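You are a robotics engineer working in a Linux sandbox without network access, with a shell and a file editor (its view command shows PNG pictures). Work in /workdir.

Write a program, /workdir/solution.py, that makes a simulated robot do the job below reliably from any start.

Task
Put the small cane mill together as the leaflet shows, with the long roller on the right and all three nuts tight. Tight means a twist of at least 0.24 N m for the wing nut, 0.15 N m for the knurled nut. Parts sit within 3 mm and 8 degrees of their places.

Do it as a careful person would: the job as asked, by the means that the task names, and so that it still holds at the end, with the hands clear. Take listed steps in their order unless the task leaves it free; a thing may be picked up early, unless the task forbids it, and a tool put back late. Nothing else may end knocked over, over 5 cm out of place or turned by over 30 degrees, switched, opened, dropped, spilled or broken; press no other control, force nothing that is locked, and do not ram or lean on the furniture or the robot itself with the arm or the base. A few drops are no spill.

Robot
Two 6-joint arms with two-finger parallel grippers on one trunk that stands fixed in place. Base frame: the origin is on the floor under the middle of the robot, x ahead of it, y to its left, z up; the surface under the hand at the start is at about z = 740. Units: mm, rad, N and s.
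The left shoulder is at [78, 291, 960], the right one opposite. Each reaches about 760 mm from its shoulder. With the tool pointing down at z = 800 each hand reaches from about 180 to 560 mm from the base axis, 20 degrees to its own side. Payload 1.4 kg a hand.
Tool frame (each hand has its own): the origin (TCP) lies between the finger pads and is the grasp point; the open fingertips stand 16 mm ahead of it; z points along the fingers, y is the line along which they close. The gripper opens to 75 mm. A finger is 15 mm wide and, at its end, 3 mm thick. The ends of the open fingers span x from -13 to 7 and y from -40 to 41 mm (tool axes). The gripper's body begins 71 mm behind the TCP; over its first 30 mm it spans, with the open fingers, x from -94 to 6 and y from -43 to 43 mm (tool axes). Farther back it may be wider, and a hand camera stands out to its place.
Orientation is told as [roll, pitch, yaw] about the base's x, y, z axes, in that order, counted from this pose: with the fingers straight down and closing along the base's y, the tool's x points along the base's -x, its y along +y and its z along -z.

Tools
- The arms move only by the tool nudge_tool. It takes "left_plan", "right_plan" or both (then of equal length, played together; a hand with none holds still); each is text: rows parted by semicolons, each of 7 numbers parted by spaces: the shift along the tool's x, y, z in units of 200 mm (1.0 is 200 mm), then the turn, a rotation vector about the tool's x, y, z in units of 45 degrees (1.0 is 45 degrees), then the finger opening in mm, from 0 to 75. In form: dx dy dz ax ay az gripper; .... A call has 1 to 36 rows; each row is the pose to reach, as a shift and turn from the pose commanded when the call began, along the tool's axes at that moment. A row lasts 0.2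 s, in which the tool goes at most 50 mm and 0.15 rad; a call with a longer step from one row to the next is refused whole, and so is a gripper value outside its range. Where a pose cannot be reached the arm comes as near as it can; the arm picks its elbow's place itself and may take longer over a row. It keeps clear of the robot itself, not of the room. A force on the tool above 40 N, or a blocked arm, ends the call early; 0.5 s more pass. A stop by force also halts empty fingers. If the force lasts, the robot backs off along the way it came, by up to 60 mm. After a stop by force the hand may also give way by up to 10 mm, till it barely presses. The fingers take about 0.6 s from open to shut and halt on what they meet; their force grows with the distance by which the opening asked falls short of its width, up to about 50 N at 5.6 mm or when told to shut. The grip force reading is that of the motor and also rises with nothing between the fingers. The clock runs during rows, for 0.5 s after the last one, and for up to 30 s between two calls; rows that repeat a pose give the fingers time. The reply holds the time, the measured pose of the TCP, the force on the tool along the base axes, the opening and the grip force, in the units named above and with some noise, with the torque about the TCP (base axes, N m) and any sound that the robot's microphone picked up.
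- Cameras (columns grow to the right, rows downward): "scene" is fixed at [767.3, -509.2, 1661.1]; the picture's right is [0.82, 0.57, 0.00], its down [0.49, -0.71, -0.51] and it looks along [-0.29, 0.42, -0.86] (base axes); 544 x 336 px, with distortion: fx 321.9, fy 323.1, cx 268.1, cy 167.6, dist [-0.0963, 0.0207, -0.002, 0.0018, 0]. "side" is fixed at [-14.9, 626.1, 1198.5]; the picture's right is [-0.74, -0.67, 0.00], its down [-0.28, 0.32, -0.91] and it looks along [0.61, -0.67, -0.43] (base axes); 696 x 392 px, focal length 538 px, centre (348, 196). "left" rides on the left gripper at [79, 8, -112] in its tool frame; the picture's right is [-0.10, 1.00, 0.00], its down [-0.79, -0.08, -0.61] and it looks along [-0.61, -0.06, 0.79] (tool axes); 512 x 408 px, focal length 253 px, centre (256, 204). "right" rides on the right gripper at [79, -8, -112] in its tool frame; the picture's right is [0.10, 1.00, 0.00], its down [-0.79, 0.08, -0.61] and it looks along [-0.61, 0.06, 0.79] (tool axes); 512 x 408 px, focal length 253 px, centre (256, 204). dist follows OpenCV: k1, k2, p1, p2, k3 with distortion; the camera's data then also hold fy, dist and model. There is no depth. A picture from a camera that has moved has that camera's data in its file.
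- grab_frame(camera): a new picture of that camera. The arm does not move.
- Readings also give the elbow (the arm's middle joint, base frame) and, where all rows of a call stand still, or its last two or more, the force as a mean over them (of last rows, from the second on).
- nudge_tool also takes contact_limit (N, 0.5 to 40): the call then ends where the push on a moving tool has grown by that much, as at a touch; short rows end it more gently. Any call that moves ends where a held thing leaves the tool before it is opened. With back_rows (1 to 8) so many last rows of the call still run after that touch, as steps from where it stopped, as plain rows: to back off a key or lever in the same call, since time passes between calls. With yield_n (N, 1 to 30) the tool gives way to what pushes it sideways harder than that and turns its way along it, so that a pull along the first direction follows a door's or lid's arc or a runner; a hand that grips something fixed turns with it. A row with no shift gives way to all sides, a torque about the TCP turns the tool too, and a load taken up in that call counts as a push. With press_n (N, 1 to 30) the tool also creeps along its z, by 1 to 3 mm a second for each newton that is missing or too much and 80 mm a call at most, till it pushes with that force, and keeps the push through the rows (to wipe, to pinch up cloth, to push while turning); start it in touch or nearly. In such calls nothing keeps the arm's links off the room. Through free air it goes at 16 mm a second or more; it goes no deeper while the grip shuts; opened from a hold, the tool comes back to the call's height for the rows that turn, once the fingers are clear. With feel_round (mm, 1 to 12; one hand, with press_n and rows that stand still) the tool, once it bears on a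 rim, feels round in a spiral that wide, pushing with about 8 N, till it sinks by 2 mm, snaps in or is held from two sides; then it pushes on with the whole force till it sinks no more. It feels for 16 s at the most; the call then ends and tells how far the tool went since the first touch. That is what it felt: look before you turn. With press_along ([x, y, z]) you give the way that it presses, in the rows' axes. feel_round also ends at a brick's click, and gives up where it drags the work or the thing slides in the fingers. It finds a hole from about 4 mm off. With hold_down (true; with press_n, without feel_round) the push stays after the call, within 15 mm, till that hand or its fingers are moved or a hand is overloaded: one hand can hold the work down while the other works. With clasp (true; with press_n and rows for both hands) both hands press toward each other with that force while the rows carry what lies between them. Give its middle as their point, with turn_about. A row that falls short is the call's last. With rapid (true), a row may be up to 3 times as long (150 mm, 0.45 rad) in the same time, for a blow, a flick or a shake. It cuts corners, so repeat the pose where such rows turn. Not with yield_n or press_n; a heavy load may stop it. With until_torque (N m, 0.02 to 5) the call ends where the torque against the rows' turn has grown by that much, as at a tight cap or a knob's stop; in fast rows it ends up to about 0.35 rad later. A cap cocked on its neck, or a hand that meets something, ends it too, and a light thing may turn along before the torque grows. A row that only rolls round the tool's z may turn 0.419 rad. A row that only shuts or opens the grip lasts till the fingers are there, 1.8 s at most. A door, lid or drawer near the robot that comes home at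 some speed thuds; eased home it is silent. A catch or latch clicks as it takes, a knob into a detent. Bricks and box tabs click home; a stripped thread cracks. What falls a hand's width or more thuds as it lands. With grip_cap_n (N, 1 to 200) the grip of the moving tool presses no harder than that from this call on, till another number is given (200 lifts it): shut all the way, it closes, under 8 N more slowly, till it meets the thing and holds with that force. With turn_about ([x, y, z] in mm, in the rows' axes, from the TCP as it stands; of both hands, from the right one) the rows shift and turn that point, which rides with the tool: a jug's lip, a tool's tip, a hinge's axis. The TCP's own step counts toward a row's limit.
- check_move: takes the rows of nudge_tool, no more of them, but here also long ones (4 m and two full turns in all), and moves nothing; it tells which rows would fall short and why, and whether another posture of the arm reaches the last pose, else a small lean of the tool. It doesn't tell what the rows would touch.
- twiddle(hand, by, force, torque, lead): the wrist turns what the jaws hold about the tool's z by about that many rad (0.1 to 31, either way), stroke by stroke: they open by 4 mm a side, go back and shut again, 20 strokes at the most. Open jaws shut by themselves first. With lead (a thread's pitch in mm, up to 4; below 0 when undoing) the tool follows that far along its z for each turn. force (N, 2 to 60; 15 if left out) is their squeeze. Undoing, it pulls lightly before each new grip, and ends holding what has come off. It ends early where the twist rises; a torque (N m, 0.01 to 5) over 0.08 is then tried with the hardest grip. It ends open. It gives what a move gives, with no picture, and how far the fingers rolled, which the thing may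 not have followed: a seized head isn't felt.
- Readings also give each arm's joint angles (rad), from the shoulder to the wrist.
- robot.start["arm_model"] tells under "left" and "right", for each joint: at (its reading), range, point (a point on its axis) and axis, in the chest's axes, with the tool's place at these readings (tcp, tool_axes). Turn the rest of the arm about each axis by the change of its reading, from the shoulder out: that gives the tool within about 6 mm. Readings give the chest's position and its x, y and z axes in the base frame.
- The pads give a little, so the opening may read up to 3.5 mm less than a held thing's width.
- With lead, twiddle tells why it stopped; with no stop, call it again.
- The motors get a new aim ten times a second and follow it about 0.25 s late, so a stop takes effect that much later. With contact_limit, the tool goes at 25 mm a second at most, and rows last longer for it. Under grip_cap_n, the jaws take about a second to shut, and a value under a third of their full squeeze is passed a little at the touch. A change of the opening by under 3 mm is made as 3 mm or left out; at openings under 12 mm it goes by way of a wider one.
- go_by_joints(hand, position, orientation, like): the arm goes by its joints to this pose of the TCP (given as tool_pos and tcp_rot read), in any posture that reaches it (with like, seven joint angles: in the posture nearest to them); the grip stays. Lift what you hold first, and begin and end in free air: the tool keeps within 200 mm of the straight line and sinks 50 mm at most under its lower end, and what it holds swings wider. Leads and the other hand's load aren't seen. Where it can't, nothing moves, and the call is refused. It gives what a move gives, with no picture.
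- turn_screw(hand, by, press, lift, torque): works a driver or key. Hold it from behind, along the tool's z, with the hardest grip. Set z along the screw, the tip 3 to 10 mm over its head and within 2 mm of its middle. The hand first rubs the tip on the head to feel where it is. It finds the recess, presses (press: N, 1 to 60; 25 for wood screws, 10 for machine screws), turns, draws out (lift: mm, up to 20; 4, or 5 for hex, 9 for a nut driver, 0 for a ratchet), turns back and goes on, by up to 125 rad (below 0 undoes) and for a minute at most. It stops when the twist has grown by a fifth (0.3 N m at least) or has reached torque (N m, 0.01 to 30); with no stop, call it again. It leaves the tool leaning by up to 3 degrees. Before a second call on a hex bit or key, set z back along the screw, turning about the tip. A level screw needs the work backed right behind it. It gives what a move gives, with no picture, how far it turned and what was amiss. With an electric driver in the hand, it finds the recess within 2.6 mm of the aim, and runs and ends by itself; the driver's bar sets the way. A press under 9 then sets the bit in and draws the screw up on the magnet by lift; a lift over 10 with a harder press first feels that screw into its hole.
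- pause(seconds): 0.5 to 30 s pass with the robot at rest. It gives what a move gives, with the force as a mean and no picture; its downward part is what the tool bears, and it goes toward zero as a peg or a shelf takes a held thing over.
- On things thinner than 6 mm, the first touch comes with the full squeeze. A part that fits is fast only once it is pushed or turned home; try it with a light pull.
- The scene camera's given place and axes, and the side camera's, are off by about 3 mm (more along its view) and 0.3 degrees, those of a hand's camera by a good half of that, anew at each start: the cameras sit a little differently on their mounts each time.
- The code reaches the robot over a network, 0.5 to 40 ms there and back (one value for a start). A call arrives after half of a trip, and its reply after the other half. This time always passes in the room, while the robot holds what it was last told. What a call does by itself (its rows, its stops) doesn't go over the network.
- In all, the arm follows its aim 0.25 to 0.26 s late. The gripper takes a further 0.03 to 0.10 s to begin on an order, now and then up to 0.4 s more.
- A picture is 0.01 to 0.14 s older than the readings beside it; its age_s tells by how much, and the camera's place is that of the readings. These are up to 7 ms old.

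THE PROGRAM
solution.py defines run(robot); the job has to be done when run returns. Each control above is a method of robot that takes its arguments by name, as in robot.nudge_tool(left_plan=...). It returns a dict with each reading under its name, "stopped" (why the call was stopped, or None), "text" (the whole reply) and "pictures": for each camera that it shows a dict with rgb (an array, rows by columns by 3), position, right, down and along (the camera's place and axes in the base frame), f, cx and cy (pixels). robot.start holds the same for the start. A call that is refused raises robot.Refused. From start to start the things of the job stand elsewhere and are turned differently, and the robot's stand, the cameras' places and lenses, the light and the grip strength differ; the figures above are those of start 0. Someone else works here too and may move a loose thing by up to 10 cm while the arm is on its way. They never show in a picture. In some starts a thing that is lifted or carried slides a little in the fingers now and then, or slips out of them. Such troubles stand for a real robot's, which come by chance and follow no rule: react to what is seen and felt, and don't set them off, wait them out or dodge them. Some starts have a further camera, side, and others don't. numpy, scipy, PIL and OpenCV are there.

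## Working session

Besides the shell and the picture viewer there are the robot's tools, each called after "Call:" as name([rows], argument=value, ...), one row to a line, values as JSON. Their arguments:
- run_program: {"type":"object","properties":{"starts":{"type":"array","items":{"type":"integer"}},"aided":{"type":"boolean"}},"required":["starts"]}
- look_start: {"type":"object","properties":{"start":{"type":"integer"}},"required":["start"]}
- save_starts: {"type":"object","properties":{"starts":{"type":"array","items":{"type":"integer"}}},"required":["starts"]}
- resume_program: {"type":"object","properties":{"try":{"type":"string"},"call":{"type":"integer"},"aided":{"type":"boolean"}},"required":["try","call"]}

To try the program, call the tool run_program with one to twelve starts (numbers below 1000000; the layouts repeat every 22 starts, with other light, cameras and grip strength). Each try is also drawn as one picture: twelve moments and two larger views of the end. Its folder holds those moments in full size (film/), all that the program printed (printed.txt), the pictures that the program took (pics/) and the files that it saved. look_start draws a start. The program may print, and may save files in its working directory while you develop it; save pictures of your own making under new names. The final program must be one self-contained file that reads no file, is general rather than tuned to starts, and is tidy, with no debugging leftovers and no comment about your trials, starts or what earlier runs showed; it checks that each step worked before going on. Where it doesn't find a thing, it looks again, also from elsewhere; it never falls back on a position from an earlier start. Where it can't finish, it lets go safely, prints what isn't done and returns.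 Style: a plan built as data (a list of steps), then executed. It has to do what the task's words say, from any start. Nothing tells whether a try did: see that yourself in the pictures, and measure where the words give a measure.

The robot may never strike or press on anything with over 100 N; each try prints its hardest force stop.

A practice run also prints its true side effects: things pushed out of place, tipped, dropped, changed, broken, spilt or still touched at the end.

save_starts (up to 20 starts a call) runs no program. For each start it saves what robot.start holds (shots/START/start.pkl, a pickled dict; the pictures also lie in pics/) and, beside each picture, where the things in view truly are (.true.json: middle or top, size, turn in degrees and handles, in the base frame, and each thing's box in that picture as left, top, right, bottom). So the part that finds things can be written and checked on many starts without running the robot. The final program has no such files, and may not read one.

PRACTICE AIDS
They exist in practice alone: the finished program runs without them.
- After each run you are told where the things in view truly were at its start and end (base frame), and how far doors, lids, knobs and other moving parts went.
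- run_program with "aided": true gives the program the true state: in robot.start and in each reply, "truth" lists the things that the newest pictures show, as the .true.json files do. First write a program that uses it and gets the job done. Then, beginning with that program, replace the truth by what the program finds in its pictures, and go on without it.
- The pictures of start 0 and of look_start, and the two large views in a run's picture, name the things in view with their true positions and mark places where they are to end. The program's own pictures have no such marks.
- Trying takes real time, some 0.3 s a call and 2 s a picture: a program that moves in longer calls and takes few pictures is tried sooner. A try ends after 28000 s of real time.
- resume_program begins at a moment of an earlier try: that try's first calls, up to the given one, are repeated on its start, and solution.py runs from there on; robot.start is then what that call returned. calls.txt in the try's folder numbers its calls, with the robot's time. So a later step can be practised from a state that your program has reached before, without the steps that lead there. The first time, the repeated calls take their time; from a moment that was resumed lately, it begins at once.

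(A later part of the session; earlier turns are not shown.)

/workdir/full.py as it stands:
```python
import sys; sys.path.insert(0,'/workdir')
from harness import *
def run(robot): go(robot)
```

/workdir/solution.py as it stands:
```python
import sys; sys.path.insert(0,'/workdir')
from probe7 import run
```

```bash
cd /workdir; cat src/00_head.py src/10_geometry.py src/50_arm.py
```

```text
"""Assemble the small cane mill with two soft arms and their hand cameras.

The arms' readings are several millimetres and degrees off, so everything is placed by sight:
edge models of the mill, its parts and the fingers are fitted to the hand cameras' pictures, and
one Kalman filter holds where the things and the hands are.  The job itself is the list PLAN at
the end of this file.  Units are mm, rad, N and s; torques are in N m.
"""
import functools
import heapq
import itertools
from collections import namedtuple

import cv2
import numpy as np
from scipy.optimize import linear_sum_assignment
from scipy.spatial import ConvexHull
from scipy.spatial.distance import cdist
from scipy.spatial.transform import Rotation

TABLE = 740.0
UP = np.array([0.0, 0.0, 1.0])
FINGERS_DOWN = np.diag([-1.0, 1.0, -1.0])
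NIB = np.array([1.5, 0, 15.8])
SHOULDER = np.eye(6)[1]
QUARTER = np.pi / 2
DEG = np.pi / 180


class Trouble(Exception):
    """A step did not work out."""


# ---------------------------------------------------------------------------------- geometry

def rot(vector):
    return cv2.Rodrigues(np.array(vector, float))[0]


def rotvec(R):
    return Rotation.from_matrix(R[:3, :3]).as_rotvec()


def rot_z(angle):
    return rot([0, 0, angle])


def pose(position=(0, 0, 0), R=np.eye(3)):
    T = np.eye(4)
    T[:3, :3], T[:3, 3] = R, position
    return T


def flat_pose(x=0.0, y=0.0, z=0.0, yaw=0.0):
    return pose((x, y, z), rot_z(yaw))


def inverse(T):
    return pose(-T[:3, :3].T @ T[:3, 3], T[:3, :3].T)


def apply(T, points):
    return np.asarray(points) @ T[:3, :3].T + T[:3, 3]


def shifted(T, shift):
    return pose(T[:3, 3] + shift, T[:3, :3])


def swung(T, centre, angle):
    """The pose turned about the upright axis through the centre."""
    return flat_pose(*centre, angle) @ shifted(T, -centre)


def fallen(T):
    return lean_of(T) > 40 * DEG


def upright(T):
    """The pose without its lean, unless it is that of something fallen."""
    return T if fallen(T) else flat_pose(*T[:3, 3], yaw_of(T))


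def between(A, B, share):
    """The pose that lies this share of the way from A to B."""
    turn = rotvec(B[:3, :3] @ A[:3, :3].T)
    return pose(A[:3, 3] + share * (B[:3, 3] - A[:3, 3]), rot(share * turn) @ A[:3, :3])


def unit(v):
    return v / np.maximum(np.linalg.norm(v, axis=-1, keepdims=True), 1e-9)


def wrap(angle, period=2 * np.pi):
    return (angle + period / 2) % period - period / 2


def yaw_of(T):
    return np.arctan2(T[1, 0] - T[0, 1], T[0, 0] + T[1, 1])


def lean_of(T):
    return np.arccos(np.clip(T[2, 2], -1, 1))


def heading_of(T):
    return np.arctan2(-T[0, 1], T[1, 1])


def tilt_of(T):
    return np.arctan2(-T[..., 2, 0], -T[..., 2, 2])


def twists(axes, points):
    """Columns (velocity at the origin, spin) of turns about these axes through these points."""
    return np.vstack([np.cross(points, axes).T, np.transpose(axes)])


def adjoint(T):
    """Maps a small shift and turn in T's own axes to a twist in the base frame."""
    return np.hstack([np.vstack([T[:3, :3], np.zeros((3, 3))]), twists(T[:3, :3].T, T[:3, 3])])


def tool_axes(heading, tilt):
    """The tool pointing down, then tilted so that the fingers lead towards this heading."""
    return rot_z(heading) @ rot([0, -tilt, 0]) @ FINGERS_DOWN


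class Linkage:
    """Kinematics of one arm, in closed form."""

    LOW = np.array([-2.583, -1.535, 0.035, -1.535, 0.035, -2.059])
    HIGH = np.array([3.019, 2.059, 3.054, 1.535, 3.106, 2.059])
    UPPER, FORE, WRIST, TOOL = 264.0, np.array([245.0, 0, 60]), 74.0, np.array([-44, 0, -166.3])

    def __init__(self, side):
        self.sign = 1.0 if side == 'right' else -1.0
        self.foot = np.array([60.0, -300 * self.sign, 960])

    def chain(self, q):
        """The tool's pose, and a point on each joint's axis and that axis."""
        s = self.sign
        turret = rot_z(s * q[0])
        upper, fore, wrist = (turret @ rot([0, a, 0]) for a in np.cumsum(q[1:4] - [0, QUARTER, QUARTER]))
        shoulder = self.foot + 20 * turret[:, 0]
        elbow = shoulder + self.UPPER * upper[:, 2]
        pitch = elbow + fore @ self.FORE
        centre = pitch - self.WRIST * wrist[:, 2]
        hand = wrist @ rot([s * (QUARTER - q[4]), 0, 0]) @ rot_z(-s * q[5])
        points = np.array([self.foot, shoulder, elbow, pitch, centre, centre])
        axes = np.array([s * UP, *[turret[:, 1]] * 3, -s * wrist[:, 0], -s * hand[:, 2]])
        return pose(centre + hand @ self.TOOL, hand @ FINGERS_DOWN), points, axes

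    def forward(self, q):
        return self.chain(q)[0]

    def jacobian(self, q, point):
        """How this point, carried by the tool, shifts and how the tool turns with each joint."""
        _, points, axes = self.chain(q)
        return np.vstack([np.cross(axes, point - points).T, axes.T])

    def solve(self, T):
        """Joint angles for a tool pose; the elbow comes out straight where it is out of reach."""
        s = self.sign
        hand = T[:3, :3] @ FINGERS_DOWN
        centre = T[:3, 3] - hand @ self.TOOL - self.foot
        bearing = np.arctan2(centre[1], centre[0])
        M = rot_z(-bearing) @ hand
        pitch = np.arctan2(M[0, 2], M[2, 2])
        out = np.hypot(*centre[:2]) - 20 + self.WRIST * np.sin(pitch)
        up = centre[2] + self.WRIST * np.cos(pitch)
        a, b = self.UPPER, np.linalg.norm(self.FORE)
        bend = np.arccos(np.clip((out ** 2 + up ** 2 - a * a - b * b) / (2 * a * b), -1, 1))
        shoulder = np.arctan2(out, up) - np.arctan2(b * np.sin(bend), a + b * np.cos(bend))
        elbow = bend + np.arctan2(self.FORE[2], self.FORE[0])
        return np.array([s * bearing, shoulder, elbow, pitch - shoulder - elbow + np.pi,
                         QUARTER + s * np.arcsin(np.clip(M[1, 2], -1, 1)), -s * np.arctan2(M[1, 0], M[1, 1])])

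    @classmethod
    def within(cls, q, margin=0.015):
        return np.clip(q, cls.LOW + margin, cls.HIGH - margin)

    def room(self, q):
        """How far the joints are from their ends and from a stretched elbow."""
        return min((q - self.LOW).min(), (self.HIGH - q).min(), q[2] - 0.5)


# -------------------------------------------------------------------------------------- arms

class Arm(Frame):
    """One arm: moves it in spite of its soft, sticky joints, and estimates where its tool truly is.

    The true pose is the read one with constant joint offsets, a misplaced foot, and a stray
    error that changes with the posture.
    """

    STIFFNESS = np.array([80.0, 80, 80, 10, 10, 10])
    FRICTION = np.array([0.007, 0.013, 0.016, 0.017, 0.017, 0.014])
    SAG = np.array([0, -0.004, -0.003, 0, 0, 0])
    FLEX = 1 / 12
    STRAY = np.array([4, 4, 4, 0.008, 0.008, 0.008])
    RUN_UP = np.array([0.016, -0.036, -0.033, 0.06, 0.042, 0.037])
    JOINTS = [0, 1, 3, 4, 5, 6]

    def __init__(self, robot, belief, side):
        self.robot, self.belief, self.side, self.linkage = robot, belief, side, Linkage(side)
        self.errors = np.zeros(18)
        self.slot = belief.enrol(self, [*[0.02] * 3, *[0.045] * 3, *[8] * 3, *[0.01] * 3, *self.STRAY])
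        self.partner, self.held, self.width, self.origin, self.weight = None, None, 0.0, None, 0.0
        self.trail, self.doubt, self.eased_at = np.array([0, 0, 0.003, -0.009, 0, 0]), np.zeros((7, 7)), np.zeros(6)
        self.fingers = [Thing(belief, kind, self) for kind in ('finger -', 'finger +')]
        self.parts = [*self.fingers, Thing(belief, 'palm', self), Thing(belief, 'camera', self)]
        self.read(robot.start)
        self.aim, self.seen_at, self.seen_lead, self.grip = self.q, self.q, 0, self.opening
        data = robot.start['pictures'][side]
        axes = Rotation.from_matrix(np.transpose([data['right'], data['down'], data['along']])).as_matrix()
        mount = inverse(self.linkage.forward(self.q)) @ pose(data['position'], axes)
        self.camera = Frame(belief, self, mount, [1.8] * 3 + [0.003] * 3)

    def read(self, reply):
        def value(name):
            return np.array(reply[f'{self.side}_{name}'], float)

        axes = Rotation.from_euler('xyz', value('tcp_rot')).as_matrix() @ FINGERS_DOWN
        self.q = self.linkage.solve(pose(value('tool_pos'), axes))
        self.opening, self.force, self.moment = float(value('opening')), value('force'), value('moment')
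        for finger, side in zip(self.fingers, both(0.5)):
            finger.local = pose((0, side * self.opening, 0))

    # where the tool truly is

    def fade(self, q):
        """How much of the stray error that was last seen still holds at this posture."""
        return np.exp(-np.linalg.norm(q - self.seen_at) ** 2 / 2)

    def true_pose(self, q):
        offsets, foot, stray = self.errors.reshape(3, 6)
        T, stray = self.linkage.forward(q + offsets), stray * self.fade(q)
        position = T[:3, 3] + foot[:3] + np.cross(foot[3:], T[:3, 3] - self.linkage.foot) + stray[:3]
        return pose(position, rot(foot[3:] + stray[3:]) @ T[:3, :3])

    @property
    def bent(self):
        """The joint angles with the links' flexing taken off."""
        return self.q - self.FLEX * (self.aim - self.q)

    @property
    def pose(self):
        return self.true_pose(self.bent)

    def jacobian(self):
        T, points, axes = self.linkage.chain(self.q + self.errors[:6])
        J = np.zeros((6, Belief.SIZE))
        J[:, self.slot] = np.hstack([twists(axes, points), adjoint(pose(self.linkage.foot)), adjoint(pose(T[:3, 3]))])
        return J

    def correct(self, change):
        self.errors = self.errors + change

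    def catch_up(self):
        """Lets the stray error grow uncertain by the way that the arm has gone since."""
        slot, fade = slice(self.slot.stop - 6, self.slot.stop), self.fade(self.bent)
        self.errors[12:] *= fade
        self.belief.transform(slot, fade * np.eye(Belief.SIZE)[slot])
        change = 2 * np.linalg.norm(self.bent - self.seen_at) + 3 * np.linalg.norm(self.aim - self.q - self.seen_lead)
        self.belief.loosen(slot, self.STRAY * min(1.2, 0.08 + change))
        self.seen_at, self.seen_lead = self.bent, self.aim - self.q

    def posture(self, T):
        """The joint angles to be read when the tool truly stands at this pose."""
        asked = T
        for _ in range(3):
            q = self.linkage.solve(asked) - self.errors[:6]
            asked = self.linkage.forward(q + self.errors[:6]) @ inverse(self.true_pose(q)) @ T
        return self.linkage.solve(asked) - self.errors[:6]

    # moving

    def effort(self, force=(0, 0, 0), torque=(0, 0, 0), point=None, q=None):
        """How far the joints' aims must lead for the tool to exert this force and torque."""
        q = self.q if q is None else q
        J = self.linkage.jacobian(q, self.linkage.forward(q)[:3, 3] + (0 if point is None else point - self.position))
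        return (J[:3].T @ force / 1000 + J[3:].T @ torque) / self.STIFFNESS

    def plan(self, rows):
        """Rows of joint aims and openings, as the robot wants them told."""
        turn, lines = np.zeros(3), []
        for aim, grip in rows:
            shift, spin = self.way_to(aim).reshape(2, 3)
            turn = spin - 2 * np.pi * unit(spin) * (np.linalg.norm(spin - turn) > np.pi)
            lines.append(' '.join(f'{value:.6f}' for value in (*shift / 200, *turn / (np.pi / 4), np.clip(grip, 0, 75))))
        return {self.side + '_plan': ';'.join(lines)}

    def way_to(self, aim):
        return difference(self.linkage.forward(self.aim), self.linkage.forward(aim))

    def send(self, aims, grips=None, **options):
        """Plays the joint aims as rows, with one opening for all or one for each; tells why it was stopped."""
        rows, last = [], self.aim
        for aim, grip in zip(Linkage.within(aims), np.broadcast_to(self.grip if grips is None else grips, len(aims))):
            step = difference(self.linkage.forward(last), self.linkage.forward(aim))
            count = int(max(np.linalg.norm(step[:3]) / 42, np.linalg.norm(step[3:]) / 0.14)) + 1
            rows.extend((row, grip) for row in np.linspace(last, aim, count + 1)[1:])
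            last = aim
        while rows:
            batch = list(itertools.takewhile(lambda row: np.linalg.norm(self.way_to(row[0])[3:]) < 2.8, rows[:36]))
            reply, rows = self.robot.nudge_tool(**self.plan(batch), **options), rows[len(batch):]
            self.aim, self.grip = batch[-1]
            self.read(reply)
            if reply['stopped'] or any('out of reach' in key for key in reply):
                far_short = abs(self.aim - self.q).max() > 0.08
                self.jump(self.q)
                self.partner.jump(self.partner.aim)
                if reply['stopped'] or far_short:
                    return reply['stopped'] or 'out of reach'
        return None

    def jump(self, q):
        """Goes by the joints, which also makes the commanded pose known again: a stop resets it for both arms."""
        T, like = self.linkage.forward(q), np.zeros(7)
        like[self.JOINTS], self.aim = q, q
        angles = Rotation.from_matrix(T[:3, :3] @ FINGERS_DOWN).as_euler('xyz')
        self.read(self.robot.go_by_joints(hand=self.side, position=T[:3, 3].tolist(), orientation=angles.tolist(),
                                          like=like.tolist()))

    def lead(self, q, way):
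        """The aim that drags the joints through this posture, each in its way from -1 to 1."""
        load = self.effort(self.weight * UP, q=q)
        friction = self.FRICTION + 0.15 * abs(load) + 3 * abs(self.effort(UP, q=q)) * SHOULDER
        return q + self.SAG + load + way * friction

    def leads(self, postures, push=0):
        """The aims that take the joints from the first posture through the others, pushing down with this force."""
        ways = np.clip(np.diff(postures, axis=0) / 0.001, -1, 1)
        return [self.lead(q, way) + self.effort(-push * UP, q=q) for q, way in zip(postures[1:], ways)]

    def move(self, aims, grips=None):
        stop = self.send(aims, grips)
        if stop:
            raise Trouble(f'the {self.side} arm was stopped: {stop}')

    def follow(self, postures, grips=None):
        """Goes through the postures, one for each row, and comes to rest with slack joints."""
        aims = self.leads([self.q, *postures])
        self.move(aims + aims[-1:] + [self.lead(postures[-1], 0)], grips and grips + grips[-1:] * 2)

    def drag(self, poses, push=0, **options):
        """Goes from the first true pose through the others and stays tense; tells why it was stopped."""
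        aims = self.leads([self.posture(T) for T in poses], push)
        return self.send(aims + aims[-1:], **options)

    def line(self, start, goal, pace):
        """Postures along the straight way between two true poses, this many millimetres apart."""
        step = difference(start, goal)
        count = int(max(np.linalg.norm(step[:3]), 280 * np.linalg.norm(step[3:])) / pace) + 2
        return [self.posture(between(start, goal, share)) for share in np.linspace(0, 1, count + 1)[1:]]

    def glide(self, goal, pace=6):
        self.follow(self.line(self.pose, goal, pace))

    def lift(self, height):
        """Goes straight up by at least about this much."""
        goal, sag = shifted(self.pose, height * UP), 0
        for _ in range(3):
            self.glide(shifted(goal, sag * UP), 4)
            sag += goal[2, 3] - self.position[2]
            if goal[2, 3] - self.position[2] < 6:
                return
        raise Trouble(f'the {self.side} hand does not come up')

    def bear(self, weight):
        """Takes a load on or off."""
        self.weight = weight
        self.doubt[6], self.doubt[:, 6] = 0, 0
        self.doubt[6, 6] = (0.2 * weight) ** 2

    def slack(self):
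        """The aim at which the joints push on nothing."""
        return self.lead(self.bent + self.FLEX * (self.lead(self.q, 0) - self.q), 0)

    def relax(self):
        for _ in range(1 + (abs(self.aim - self.slack()).max() > 0.08)):
            self.move(np.linspace(self.aim, self.slack(), 3)[1:])

    def swoop(self, point):
        """How a point in the hand moves for each millimetre that the shoulder alone raises it, and that turn."""
        way = self.linkage.jacobian(self.q, point - self.position + self.linkage.forward(self.q)[:3, 3])[:3, 1]
        return way / way[2], SHOULDER / way[2]

    def dip(self, depth, point):
        """Lowers a point in the hand by the shoulder alone, so that no other joint slips."""
        start = self.aim + self.lead(self.q, SHOULDER) - self.lead(self.q, 0)
        aims = list(np.linspace(start, start - depth * self.swoop(point)[1], int(depth / 2) + 2))
        self.move(aims + aims[-1:])

    def press(self, force, point):
        """Pushes straight down at this point, then goes slack."""
        aim = self.lead(self.q, SHOULDER) + self.effort(-force * UP, point=point)
        self.send([*np.linspace(self.aim, aim, 3 + int(force / 8))[1:], aim, aim])
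        self.relax()

    def ease(self, goal):
        """Comes down on a true pose precisely: from a little above, every joint always turning the same way."""
        q = self.posture(goal)
        q = q + self.FLEX * (self.lead(q, 0) - q)
        back = self.RUN_UP.copy()
        J = self.linkage.jacobian(q, goal[:3, 3])[:2]
        back[4] *= -np.sign(J[:, 4] @ J[:, 0])
        way = -np.sign(back)
        start = [self.lead(each, np.sign(q + back - self.q)) for each in np.linspace(self.q, q + back, 3)[1:]]
        final = [self.lead(q + share * back, way) + self.trail for share in np.linspace(1, 0, 5)]
        self.move(start + start[-1:] + final + final[-1:] * 3 + [self.lead(q, 0)])
        self.adapt(q)

    def adapt(self, q):
        """Learns from how far an easing missed this posture how the joints trail and what the load weighs."""
        self.doubt[:6, :6] += np.eye(6) * min(0.003, 0.0009 + 0.005 * np.linalg.norm(q - self.eased_at)) ** 2
        causes = np.c_[np.eye(6), self.effort(UP)]
        gain = self.doubt @ causes.T @ np.linalg.inv(causes @ self.doubt @ causes.T + 0.003 ** 2 * np.eye(6))
        miss = q - self.q
        change = gain @ miss / max(1, abs(miss).max() / 0.012)
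        self.trail, self.weight = np.clip(self.trail + change[:6], -0.02, 0.02), self.weight + change[6]
        self.doubt, self.eased_at = self.doubt - gain @ causes @ self.doubt, q

        self.move([self.aim] * 2, opening)

    def release(self, opening):
        """Goes slack, so that nothing is flicked away, and opens the fingers."""
        slack = self.slack()
        if self.send([(self.aim + slack) / 2, *[slack] * 4], [self.grip] * 3 + [opening] * 2):
            self.set_grip(opening)
```

```bash
cd /workdir; cp full.py solution.py; cp mill.py old/mill062.py; cat src/60_world.py src/80_handling.py
```

```text
# ------------------------------------------------------------------------------------- world

# How each kind of thing stands: its heights over the table, the turn after which it looks the same,
# the share of its edges that must show for it to count as found, and the ways in which it may lie
# after a fall: its lean in degrees about an axis, and the lean to which one carry turns it back.
Stance = namedtuple('Stance', 'heights period share falls', defaults=[()])
Fall = namedtuple('Fall', 'lean turned axis', defaults=[np.array([0, 1, 0])])
ALONG = np.array([1, 0, 0])
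TOPPLED = [Fall(74, 90), Fall(90, 0), Fall(107, 90)]
STANCES = {
    'mill': Stance([0], 4 * QUARTER, 0.34),
    'plate': Stance([12, 0], 2 * QUARTER, 0.45),
    'crank': Stance([0], 4 * QUARTER, 0.38, [Fall(89, 12, ALONG), Fall(89, 12, -ALONG)]),
    'gear': Stance([0], QUARTER, 0.2),
    'long roller': Stance([8], QUARTER, 0.33, TOPPLED),
    'short roller': Stance([8], QUARTER, 0.33, TOPPLED),
    'bush': Stance([0], 0, 0.38, [Fall(68, 0), Fall(90, 12), Fall(180, 104)]),
    'knurled nut': Stance([0], 0, 0.38, [Fall(90, 25)]),
    'strainer': Stance([0], 0, 0.38, [Fall(90, 15), Fall(180, 105)]),
    'wing nut': Stance([0], 2 * QUARTER, 0.35, [Fall(109, 35, ALONG)]),
}
LOOKALIKES = [['plate'], ['crank'], ['gear'], ['long roller', 'short roller'], ['bush', 'knurled nut'],
              ['strainer', 'wing nut']]
NUDGE = np.array([3, 3, 0.5, 0.02, 0.02, 0.15])
SLIP = np.array([2.5, 0.2, 2.5, 0.01, 0.08, 0.02])
Find = namedtuple('Find', 'merit pose')


def standing(shape, T, position=3.0, yaw=0.1):
    """The uncertainty of a body that rests on the table; a fallen one may lean on something."""
    rise, lean = (1.5, 0.07) if fallen(T) else (0.25, 0.003)
    return shape.jolts(T, [position, position, rise, lean, lean, yaw])


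def lies(kind, falls):
    """The poses in which a thing may rest on the origin, with or without those after a fall."""
    stance = STANCES[kind]
    return ([pose(height * UP) for height in stance.heights]
            + [SHAPES[kind].resting(rot(fall.lean * DEG * fall.axis)) for fall in stance.falls if falls])


def lie_of(thing, turned=False):
    """The pose in which a thing would rest on the origin as it lies now, or once turned back."""
    fall = min([Fall(0, 0), *STANCES[thing.kind].falls],
               key=lambda fall: (abs(fall.lean * DEG - lean_of(thing.pose)), -np.cross(UP, fall.axis) @ thing.pose[2, :3]))
    return thing.shape.resting(rot((fall.turned if turned else fall.lean) * DEG * fall.axis))


def yaws(kind, step, lie=np.eye(4)):
    """Turns about the upright, a step apart, that cover all the looks of a thing which lies so."""
    period = STANCES[kind].period if abs(lie[2, 2]) > 0.999 else 2 * np.pi
    return np.linspace(0, period, max(1, round(period / step)), endpoint=False)


def best_fit(fits):
    return max(fits, key=lambda fit: fit.share + fit.telltale / 2 if fit else -1)


class World:
    """What is known of the table and the hands, kept up to date by pictures."""

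    GRAIN = np.diag(np.square([0.08] * 3 + [0.0015] * 3))
    LIKELY, SURE = 0.22, 0.34

    def __init__(self, robot, kinds):
        self.robot, self.belief = robot, Belief()
        self.left, self.right = self.arms = [Arm(robot, self.belief, side) for side in ('left', 'right')]
        self.left.partner, self.right.partner = self.right, self.left
        self.mill, self.rest, self.block = (Thing(self.belief, kind) for kind in ('mill', 'rest', 'block'))
        self.things, self.lost = [], [Thing(self.belief, kind) for kind in kinds]
        self.fitted, self.tried, self.steadying = {}, [], None

    def loose(self, kind):
        return [thing for thing in self.things if thing.kind == kind and thing.parent is None]

    def on_mill(self, thing):
        """A thing's pose in the mill's axes."""
        return inverse(self.mill.pose) @ thing.pose

    def admit(self, thing, parent, T, sigmas):
        thing.put(parent, T, sigmas)
        self.things += [thing] * (thing not in self.things)
        self.lost = [each for each in self.lost if each is not thing]

    def stand(self, thing, T):
        self.admit(thing, None, T, standing(thing.shape, T))

    def lose(self, thing):
        thing.put(None, thing.pose, [0] * 6)
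        self.things.remove(thing)
        self.lost.append(thing)

    # following things

    def fitter(self, picture, shape, but=None):
        bodies = picture.hands + [(thing.shape, thing.pose) for thing in self.things if thing is not but]
        return Fitter(picture, shape, bodies)

    def shoot(self, arm, but=None):
        """A new picture from this arm's camera, placed by the fingers and the standing things that it shows."""
        arm.catch_up()
        picture = Picture(self.robot.grab_frame(camera=arm.side)['pictures'][arm.side], arm.camera)
        if not arm.held:
            for finger in arm.fingers:
                self.sight(picture, finger)
        self.refresh(picture)
        for thing in self.things:
            if thing is not but and not isinstance(thing.parent, Arm):
                self.sight(picture, thing)
        return picture

    def refresh(self, picture):
        picture.fix()
        picture.hands = [(part.shape, part.pose) for arm in self.arms for part in arm.parts
                         if part.kind != 'camera' or arm.camera is not picture.camera]

    def doubt(self, picture, thing):
        """The covariance of a thing's pose as this picture's camera sees it."""
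        rows = self.belief.relation(thing, picture.camera)
        return rows @ self.belief.spread @ rows.T + self.GRAIN

    def match(self, picture, thing, turn=0.0, jolt=np.zeros((6, 6)), widest=np.inf):
        """Fits a thing to the picture near where it is expected."""
        spread = self.doubt(picture, thing) + jolt @ jolt.T
        return self.fitter(picture, thing.shape, thing).fit(thing.pose @ flat_pose(yaw=turn), spread, widest)

    def learn(self, picture, thing, fit):
        if fit and fit.share > self.LIKELY:
            self.belief.observe(thing, picture.camera, inverse(picture.pose) @ fit.pose, self.doubt(picture, thing), fit.spread)
            self.refresh(picture) if picture.hands else picture.fix()
        return fit

    def sight(self, picture, thing):
        """Learns from a thing's edges if they are there; returns the fit, or None if too little shows."""
        return self.learn(picture, thing, self.match(picture, thing))

    def track(self, picture, thing, jolt):
        """Fits a thing that may have been moved along the jolt's columns; also tells whether it was."""
        steady = self.match(picture, thing)
        for scale in (1, 2.5):
            moved = steady and self.match(picture, thing, jolt=scale * jolt)
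            if moved and moved.share > max(self.SURE, steady.share + 0.15):
                self.belief.loosen(thing.slot, scale * jolt)
                return moved, True
            if not steady or steady.share > self.SURE:
                break
        return steady, False

    def follow_held(self, picture, thing, settled):
        """A held thing's own camera shows whether it has slid, but cannot well tell how far off it is."""
        slip = adjoint(inverse(thing.local) @ pose(NIB)) * SLIP
        if not settled:
            self.belief.loosen(thing.slot, np.c_[slip / 8, np.diag([0.3] * 3 + [0.005] * 3)])
        fit, slid = self.track(picture, thing, slip)
        if slid or not settled:
            self.learn(picture, thing, fit)
            sight = unit(apply(inverse(thing.pose), picture.eye) - thing.shape.centre)
            self.belief.loosen(thing.slot, np.r_[1.2 * sight, 0, 0, 0][:, None])
        return fit

    def follow_turned(self, picture, thing, jolt):
        """Finds a thing again that may be turned by any angle."""
        self.belief.loosen(thing.slot, jolt)
        turns = yaws(thing.kind, 15 * DEG) if thing.shape.girth < 40 and not fallen(thing.pose) else [0]
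        fit = best_fit(self.match(picture, thing, turn) for turn in turns)
        if fit and fit.share > self.LIKELY:
            turn = wrap(yaw_of(inverse(thing.pose) @ fit.pose), STANCES[thing.kind].period or 1e-6)
            thing.local = thing.local @ flat_pose(yaw=turn)
        return self.sight(picture, thing)

    def look(self, arm, thing, settled=True):
        """Takes a picture and learns from it, last about this thing; returns the share of its edges that showed."""
        picture, nudge = self.shoot(arm, thing), thing.shape.jolts(thing.pose, NUDGE)
        if thing.parent is arm:
            fit = self.follow_held(picture, thing, settled)
        elif isinstance(thing.parent, Arm):
            self.belief.loosen(thing.slot, [0.1] * 3 + [0.002] * 3)
            fit = self.sight(picture, thing)
        elif not settled:
            fit = self.follow_turned(picture, thing, [0, 0, 0, 0, 0, 0.15] if thing.parent else nudge)
        elif thing.parent:
            fit = self.sight(picture, thing)
        else:
            fit = self.learn(picture, thing, self.track(picture, thing, nudge)[0])
        return self.share_shown(picture, thing, fit)

    def share_shown(self, picture, thing, fit):
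        """The mill's own edges must not pass for those of a part."""
        if not fit or fit.share < self.LIKELY:
            return 0
        return fit.share * (thing.shape.colours[0] == 'green' or self.fitter(picture, thing.shape, thing).greenness(fit.pose) < 0.5)

    # finding things

    def charts(self, pictures):
        """Each picture's colour maps, with what is known already left out."""
        masks = (sum(picture.outline(*body) for body in self.fitter(picture, None).screens) for picture in pictures)
        return [picture.colours(cv2.dilate(mask, np.ones((3, 3))) > 0) for picture, mask in zip(pictures, masks)]

    def votes(self, kind, lie, pictures, charts):
        """The poses at which the colours of a thing that lies so best stand out in the pictures, each with its score."""
        shape = SHAPES[kind]
        probes = {colour: apply(lie, points) for colour, points in shape.probes().items()}
        girth = np.linalg.norm(apply(lie, np.vstack(shape.solids))[:, :2], axis=1).max()
        colour, points = next(iter(probes.items()))
        middle = points[:, 2].mean() * UP
        core = {colour: points[np.argsort(np.linalg.norm(points - middle, axis=1))[:6]]}
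        ring = {colour: middle + [(girth + 12) * rot_z(a)[0] for a in np.arange(10) * np.pi / 5]}

        def vote(spots, yaw, probes):
            evidence = np.vstack([picture.sample(chart[colour], spots, points @ rot_z(-yaw))
                                  for picture, chart in zip(pictures, charts) for colour, points in probes.items()])
            return evidence.sum(0) / (abs(evidence).sum(0) + 0.5 * len(evidence) / len(pictures))

        def contrast(spots):
            return vote(spots, 0, core) > np.maximum(vote(spots, 0, ring) + 0.4, 0)

        spots = np.vstack([part[contrast(part)] for part in np.array_split(bench(max(3, shape.radius / 25)), 4)])[:20000]
        if not len(spots):
            return
        turns = yaws(kind, 8 / girth, lie)
        scores = np.array([vote(spots, yaw, probes) for yaw in turns])
        best, turn = scores.max(0) - 0.3 * (vote(spots, 0, ring) + 0.8), turns[scores.argmax(0)]
        for _ in range(7):
            k = best.argmax()
            if best[k] > 0.15:
                yield best[k], flat_pose(*spots[k], turn[k]) @ lie
            best[np.linalg.norm(spots - spots[k], axis=1) < 1.3 * girth] = -1

    def find_mill(self, picture):
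        """Looks for the mill's base, which then tells every later picture where its camera is."""
        for _, guess in itertools.islice(self.votes('mill', np.eye(4), [picture], self.charts([picture])), 2):
            self.mill.put(None, guess, standing(self.mill.shape, guess, 25, 0.15))
            fit = self.match(picture, self.mill, widest=8)
            if fit and fit.share > STANCES['mill'].share:
                self.learn(picture, self.mill, fit)
                self.things.append(self.mill)
                return True
        return False

    def judge(self, kind, vote, guess, pictures):
        """Fits a thing of this kind near the guess in the clearest pictures; None if it is not there."""
        shape, heart = SHAPES[kind], apply(guess, SHAPES[kind].heart)
        if any(thing.shape.depth(apply(inverse(thing.pose), [heart])) < 0 for thing in self.things):
            return None

        def fit_near(fitter, T, position, yaw):
            root = standing(shape, T, position, yaw)
            return fitter.fit(T, root @ root.T)

        fitters = [self.fitter(picture, shape) for picture in pictures]
        fitters.sort(key=lambda fitter: -len(fitter.visible(guess)[0]) / np.linalg.norm(fitter.picture.eye - heart))
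        turns, play = (yaws(kind, 15 * DEG, guess), 0.12) if shape.girth < 40 else ([0], 0.05)
        spread = 3.5 + fallen(guess) * shape.radius / 12
        best = best_fit(fit_near(fitters[0], swung(guess, heart, turn), spread, play) for turn in turns)
        if not best:
            return None
        fits = [best, *filter(None, (fit_near(fitter, best.pose, 2, 0.05) for fitter in fitters[1:3]))]
        counts = [fit.count for fit in fits]
        share, telltale = np.average([(fit.share, fit.telltale) for fit in fits], 0, counts)
        merit = share * sum(counts) / (sum(counts) + 30) + (telltale + vote) / 2 - 0.05 * fallen(guess)
        return Find(merit, upright(best.pose)) if share > STANCES[kind].share else None

    def search(self, pictures):
        """Looks for the lost things in the pictures, the big ones first; those seen before may have fallen over."""
        for kinds in LOOKALIKES:
            wanted, sites = [thing for thing in self.lost if thing.kind in kinds], []
            charts = wanted and self.charts(pictures)
            for kind in sorted({thing.kind for thing in wanted}):
                shape, seen = SHAPES[kind], any(thing.kind == kind and thing.position.any() for thing in wanted)
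                finds = (self.judge(kind, *candidate, pictures)
                         for lie in lies(kind, seen) for candidate in self.votes(kind, lie, pictures, charts))
                for find in sorted(filter(None, finds), key=lambda find: -find.merit):
                    near = (site for site in sites for other in site.values()
                            if np.linalg.norm(apply(find.pose - other.pose, shape.heart)[:2]) < 1.4 * shape.girth)
                    site = next(near, {})
                    sites += [site] * (not site)
                    site.setdefault(kind, find)
            merits = [[site[thing.kind].merit if thing.kind in site else 0 for site in sites] for thing in wanted]
            for row, column in zip(*linear_sum_assignment(merits, maximize=True)) if sites else ():
                if merits[row][column]:
                    self.stand(wanted[row], sites[column][wanted[row].kind].pose)
                    self.add_stand(wanted[row])

    def add_stand(self, thing):
        """At first the plate lies on a rest and the two rollers stand in a block."""
        rollers = [roller.position for roller in self.loose('long roller') + self.loose('short roller')]
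        if thing.kind == 'plate' and thing.position[2] > TABLE + 6 and self.rest not in self.things:
            self.stand(self.rest, shifted(thing.pose, -12 * UP))
        elif len(rollers) == 2 and self.block not in self.things:
            middle, (dx, dy, _) = np.mean(rollers, 0), rollers[1] - rollers[0]
            self.stand(self.block, flat_pose(*middle[:2], TABLE, np.arctan2(dy, dx)))


# ---------------------------------------------------------------------------------- handling

VIEWS = [
    [(470, -90), (430, -330), (620, -300), (470, 90), (430, 300), (620, 220)],
    [(330, -150), (600, -60), (600, -460), (380, -460), (330, 130), (640, 60), (570, 380), (350, 400)],
]


def survey(world, views):
    """Looks at the table from these views, each a point and maybe a side and height; returns the things that turned up."""
    pictures, lost = [], world.lost
    for x, y, *details in views:
        arm = world.arms[int(y < 0)]
        park(world, arm.partner)
        if overlook(world, arm, np.array([x, y, TABLE]), *details):
            picture = world.shoot(arm)
            if world.things or world.find_mill(picture):
                pictures.append((picture, world.mill.pose))
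    if pictures:
        world.search([picture.carry(world.mill.pose @ inverse(then)) for picture, then in pictures])
    return [thing for thing in lost if thing not in world.lost]


def find(world, kind):
    """Looks for the lost things of a kind where they were last and then all over, and for how they lie from close by."""
    places = [apply(thing.pose, thing.shape.heart)[:2] for thing in world.lost if thing.kind == kind and thing.position.any()]
    near = [[place + step for step in steps] for steps in ([(0, 0)], [(-70, 0), (50, -80), (50, 80)]) for place in places]
    for views in near + VIEWS:
        for thing in survey(world, views) if any(thing.kind == kind for thing in world.lost) else ():
            world.lose(thing)
            survey(world, [(*apply(thing.pose, thing.shape.heart)[:2], side, 140) for side in (-60, 0, 60)])
    if not world.loose(kind):
        raise Trouble(f'the {kind} is nowhere to be seen')


def tool_on(thing, carry, rise=0):
    """The tool's pose for a grip on a standing thing, or so much above that."""
    level = upright(thing.pose)
    return shifted(level @ carry.tool, apply(thing.pose, carry.grip.point) - apply(level, carry.grip.point) + rise * UP)


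def clearance(thing, point):
    """How far the fingertips must rise from this point of a thing to be well above it."""
    skin = (thing.shape.skin - point) @ thing.pose[:3, :3].T
    return skin[np.linalg.norm(skin[:, :2], axis=1) < 30, 2].max() + 16


def confirm(world, arm, thing, settled=True):
    least = 0 if thing.parent else 0.8 * STANCES[thing.kind].share
    if world.look(arm, thing, settled) <= least and world.look(arm, thing, False) <= least:
        if thing.parent is None:
            world.lose(thing)
        raise Trouble(f'the {thing.kind} is not where it was')


def inspect(world, thing, carry):
    """Takes a close look at a thing from well above."""
    park(world, carry.arm.partner)
    travel(world, carry.arm, tool_on(thing, carry, clearance(thing, carry.grip.point) + 30), 75)
    confirm(world, carry.arm, thing, False)


def reach(world, thing, carry, opening):
    """Brings the open fingers exactly to the grip's point."""
    arm = carry.arm
    park(world, arm.partner)
    travel(world, arm, tool_on(thing, carry, clearance(thing, carry.grip.point) + carry.grip.depth), opening)
    confirm(world, arm, thing)
    arm.glide(tool_on(thing, carry, 16))
    for tolerance in (1.3, 1.6, 2, 2.5, 3, 3.5):
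        arm.ease(tool_on(thing, carry))
        confirm(world, arm, thing)
        if np.linalg.norm(apply(arm.pose - tool_on(thing, carry), NIB)) < tolerance:
            return
    raise Trouble(f'the fingers do not get to the {thing.kind}')


def grasp(world, thing, carry):
    arm, grip = carry.arm, carry.grip
    reach(world, thing, carry, grip.width + GAPE + 4)
    arm.set_grip(0)
    width = arm.opening
    if abs(width - grip.width) > grip.leeway:
        if thing.parent is None:
            arm.release(max(width, grip.width) + GAPE)
            arm.lift(clearance(thing, grip.point) + 8)
            world.lose(thing)
        raise Trouble(f'the fingers shut to {width:.0f} mm on the {thing.kind}')


def take(world, thing, carry):
    arm = carry.arm
    grasp(world, thing, carry)
    world.look(arm, thing)
    arm.held, arm.width, arm.origin = thing, arm.opening, upright(thing.pose)
    thing.hand_to(arm, [0.1] * 3 + [0.004] * 3)
    arm.bear(WEIGHTS.get(thing.kind, 0.1))
    arm.lift(35)
    check_held(world, arm, False)


def check_held(world, arm, settled=True):
    if arm.opening < arm.width / 2:
        raise Trouble(f'the {arm.held.kind} has slipped out of the fingers')
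    if not world.look(arm, arm.held, settled) and not world.look(arm, arm.held, False):
        raise Trouble(f'the {arm.held.kind} does not show in the fingers')


def let_go(world, arm, parent, T, sigmas):
    """Opens the fingers on a thing that now stands at this pose, and rises clear of it."""
    thing = arm.held
    point = apply(inverse(thing.local), NIB)
    arm.bear(0)
    arm.release(arm.width + GAPE)
    arm.held = None
    world.admit(thing, parent, T, sigmas)
    arm.lift(clearance(thing, point) + 4)


def set_down(world, arm, T):
    """Puts the held thing down at this pose in the room; an upright roller goes into a hole of its block."""
    thing = arm.held
    if 'roller' in thing.kind and not fallen(T):
        T = inverse(world.block.pose) @ T
        seat = Seat(thing.kind, HOLES[int(T[0, 3] > 0)], world.block.shape.high[2], Insertion.land)
        world.belief.loosen(world.block.slot, standing(world.block.shape, T, 2, 0.03))
        Insertion(world, arm, seat, flat_pose(*seat.place, yaw_of(T)), world.block).run()
        T = world.block.pose @ flat_pose(*seat.place, yaw_of(T))
    else:
        travel(world, arm, shifted(T, 25 * UP) @ inverse(thing.local))
        check_held(world, arm, False)
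        arm.ease(shifted(T, 5 * UP) @ inverse(thing.local))
        arm.dip(thing.position[2] - T[2, 3] + 4, thing.position)
        T = shifted(T, (thing.position - T[:3, 3]) * [1, 1, 0])
    let_go(world, arm, None, T, standing(thing.shape, T))
    if fallen(arm.origin):
        world.lose(thing)
    else:
        confirm(world, arm, thing, False)


def fetch(world, kind, goals, rise):
    """Takes up a thing in a grip that suits one of the goals on the mill and the way down to it; returns the hand and that goal."""
    def end(thing):
        return Place(world, thing, [world.mill.pose @ goal for goal in goals], GRIPS[kind], 2, rise)

    def first_sight(thing):
        start = place_of(world, thing, table_grips(thing))
        carry = plan_carry(start, end(thing))
        if not carry.arm:
            carry = plan_carry(start, start)
            carry = carry._replace(cost=carry.cost + 1e3)
        return carry, thing

    for carries_left in range(7, -1, -1):
        find(world, kind)
        carry, thing = min(map(first_sight, world.loose(kind)), key=lambda option: option[0].cost)
        if not carry.arm:
            world.lose(thing)
            raise Trouble(f'no hand reaches the {kind}')
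        inspect(world, thing, carry)
        carry, last = plan_next(world, thing, end(thing), carries_left)
        goal = inverse(world.mill.pose) @ carry.goal
        world.tried.append(carry)
        take(world, thing, carry)
        if last:
            return carry.arm, flat_pose(*goals[0][:3, 3], yaw_of(goal))
        set_down(world, carry.arm, carry.goal)
        world.tried.pop()
    raise Trouble(f'the {kind} does not stay upright')
```

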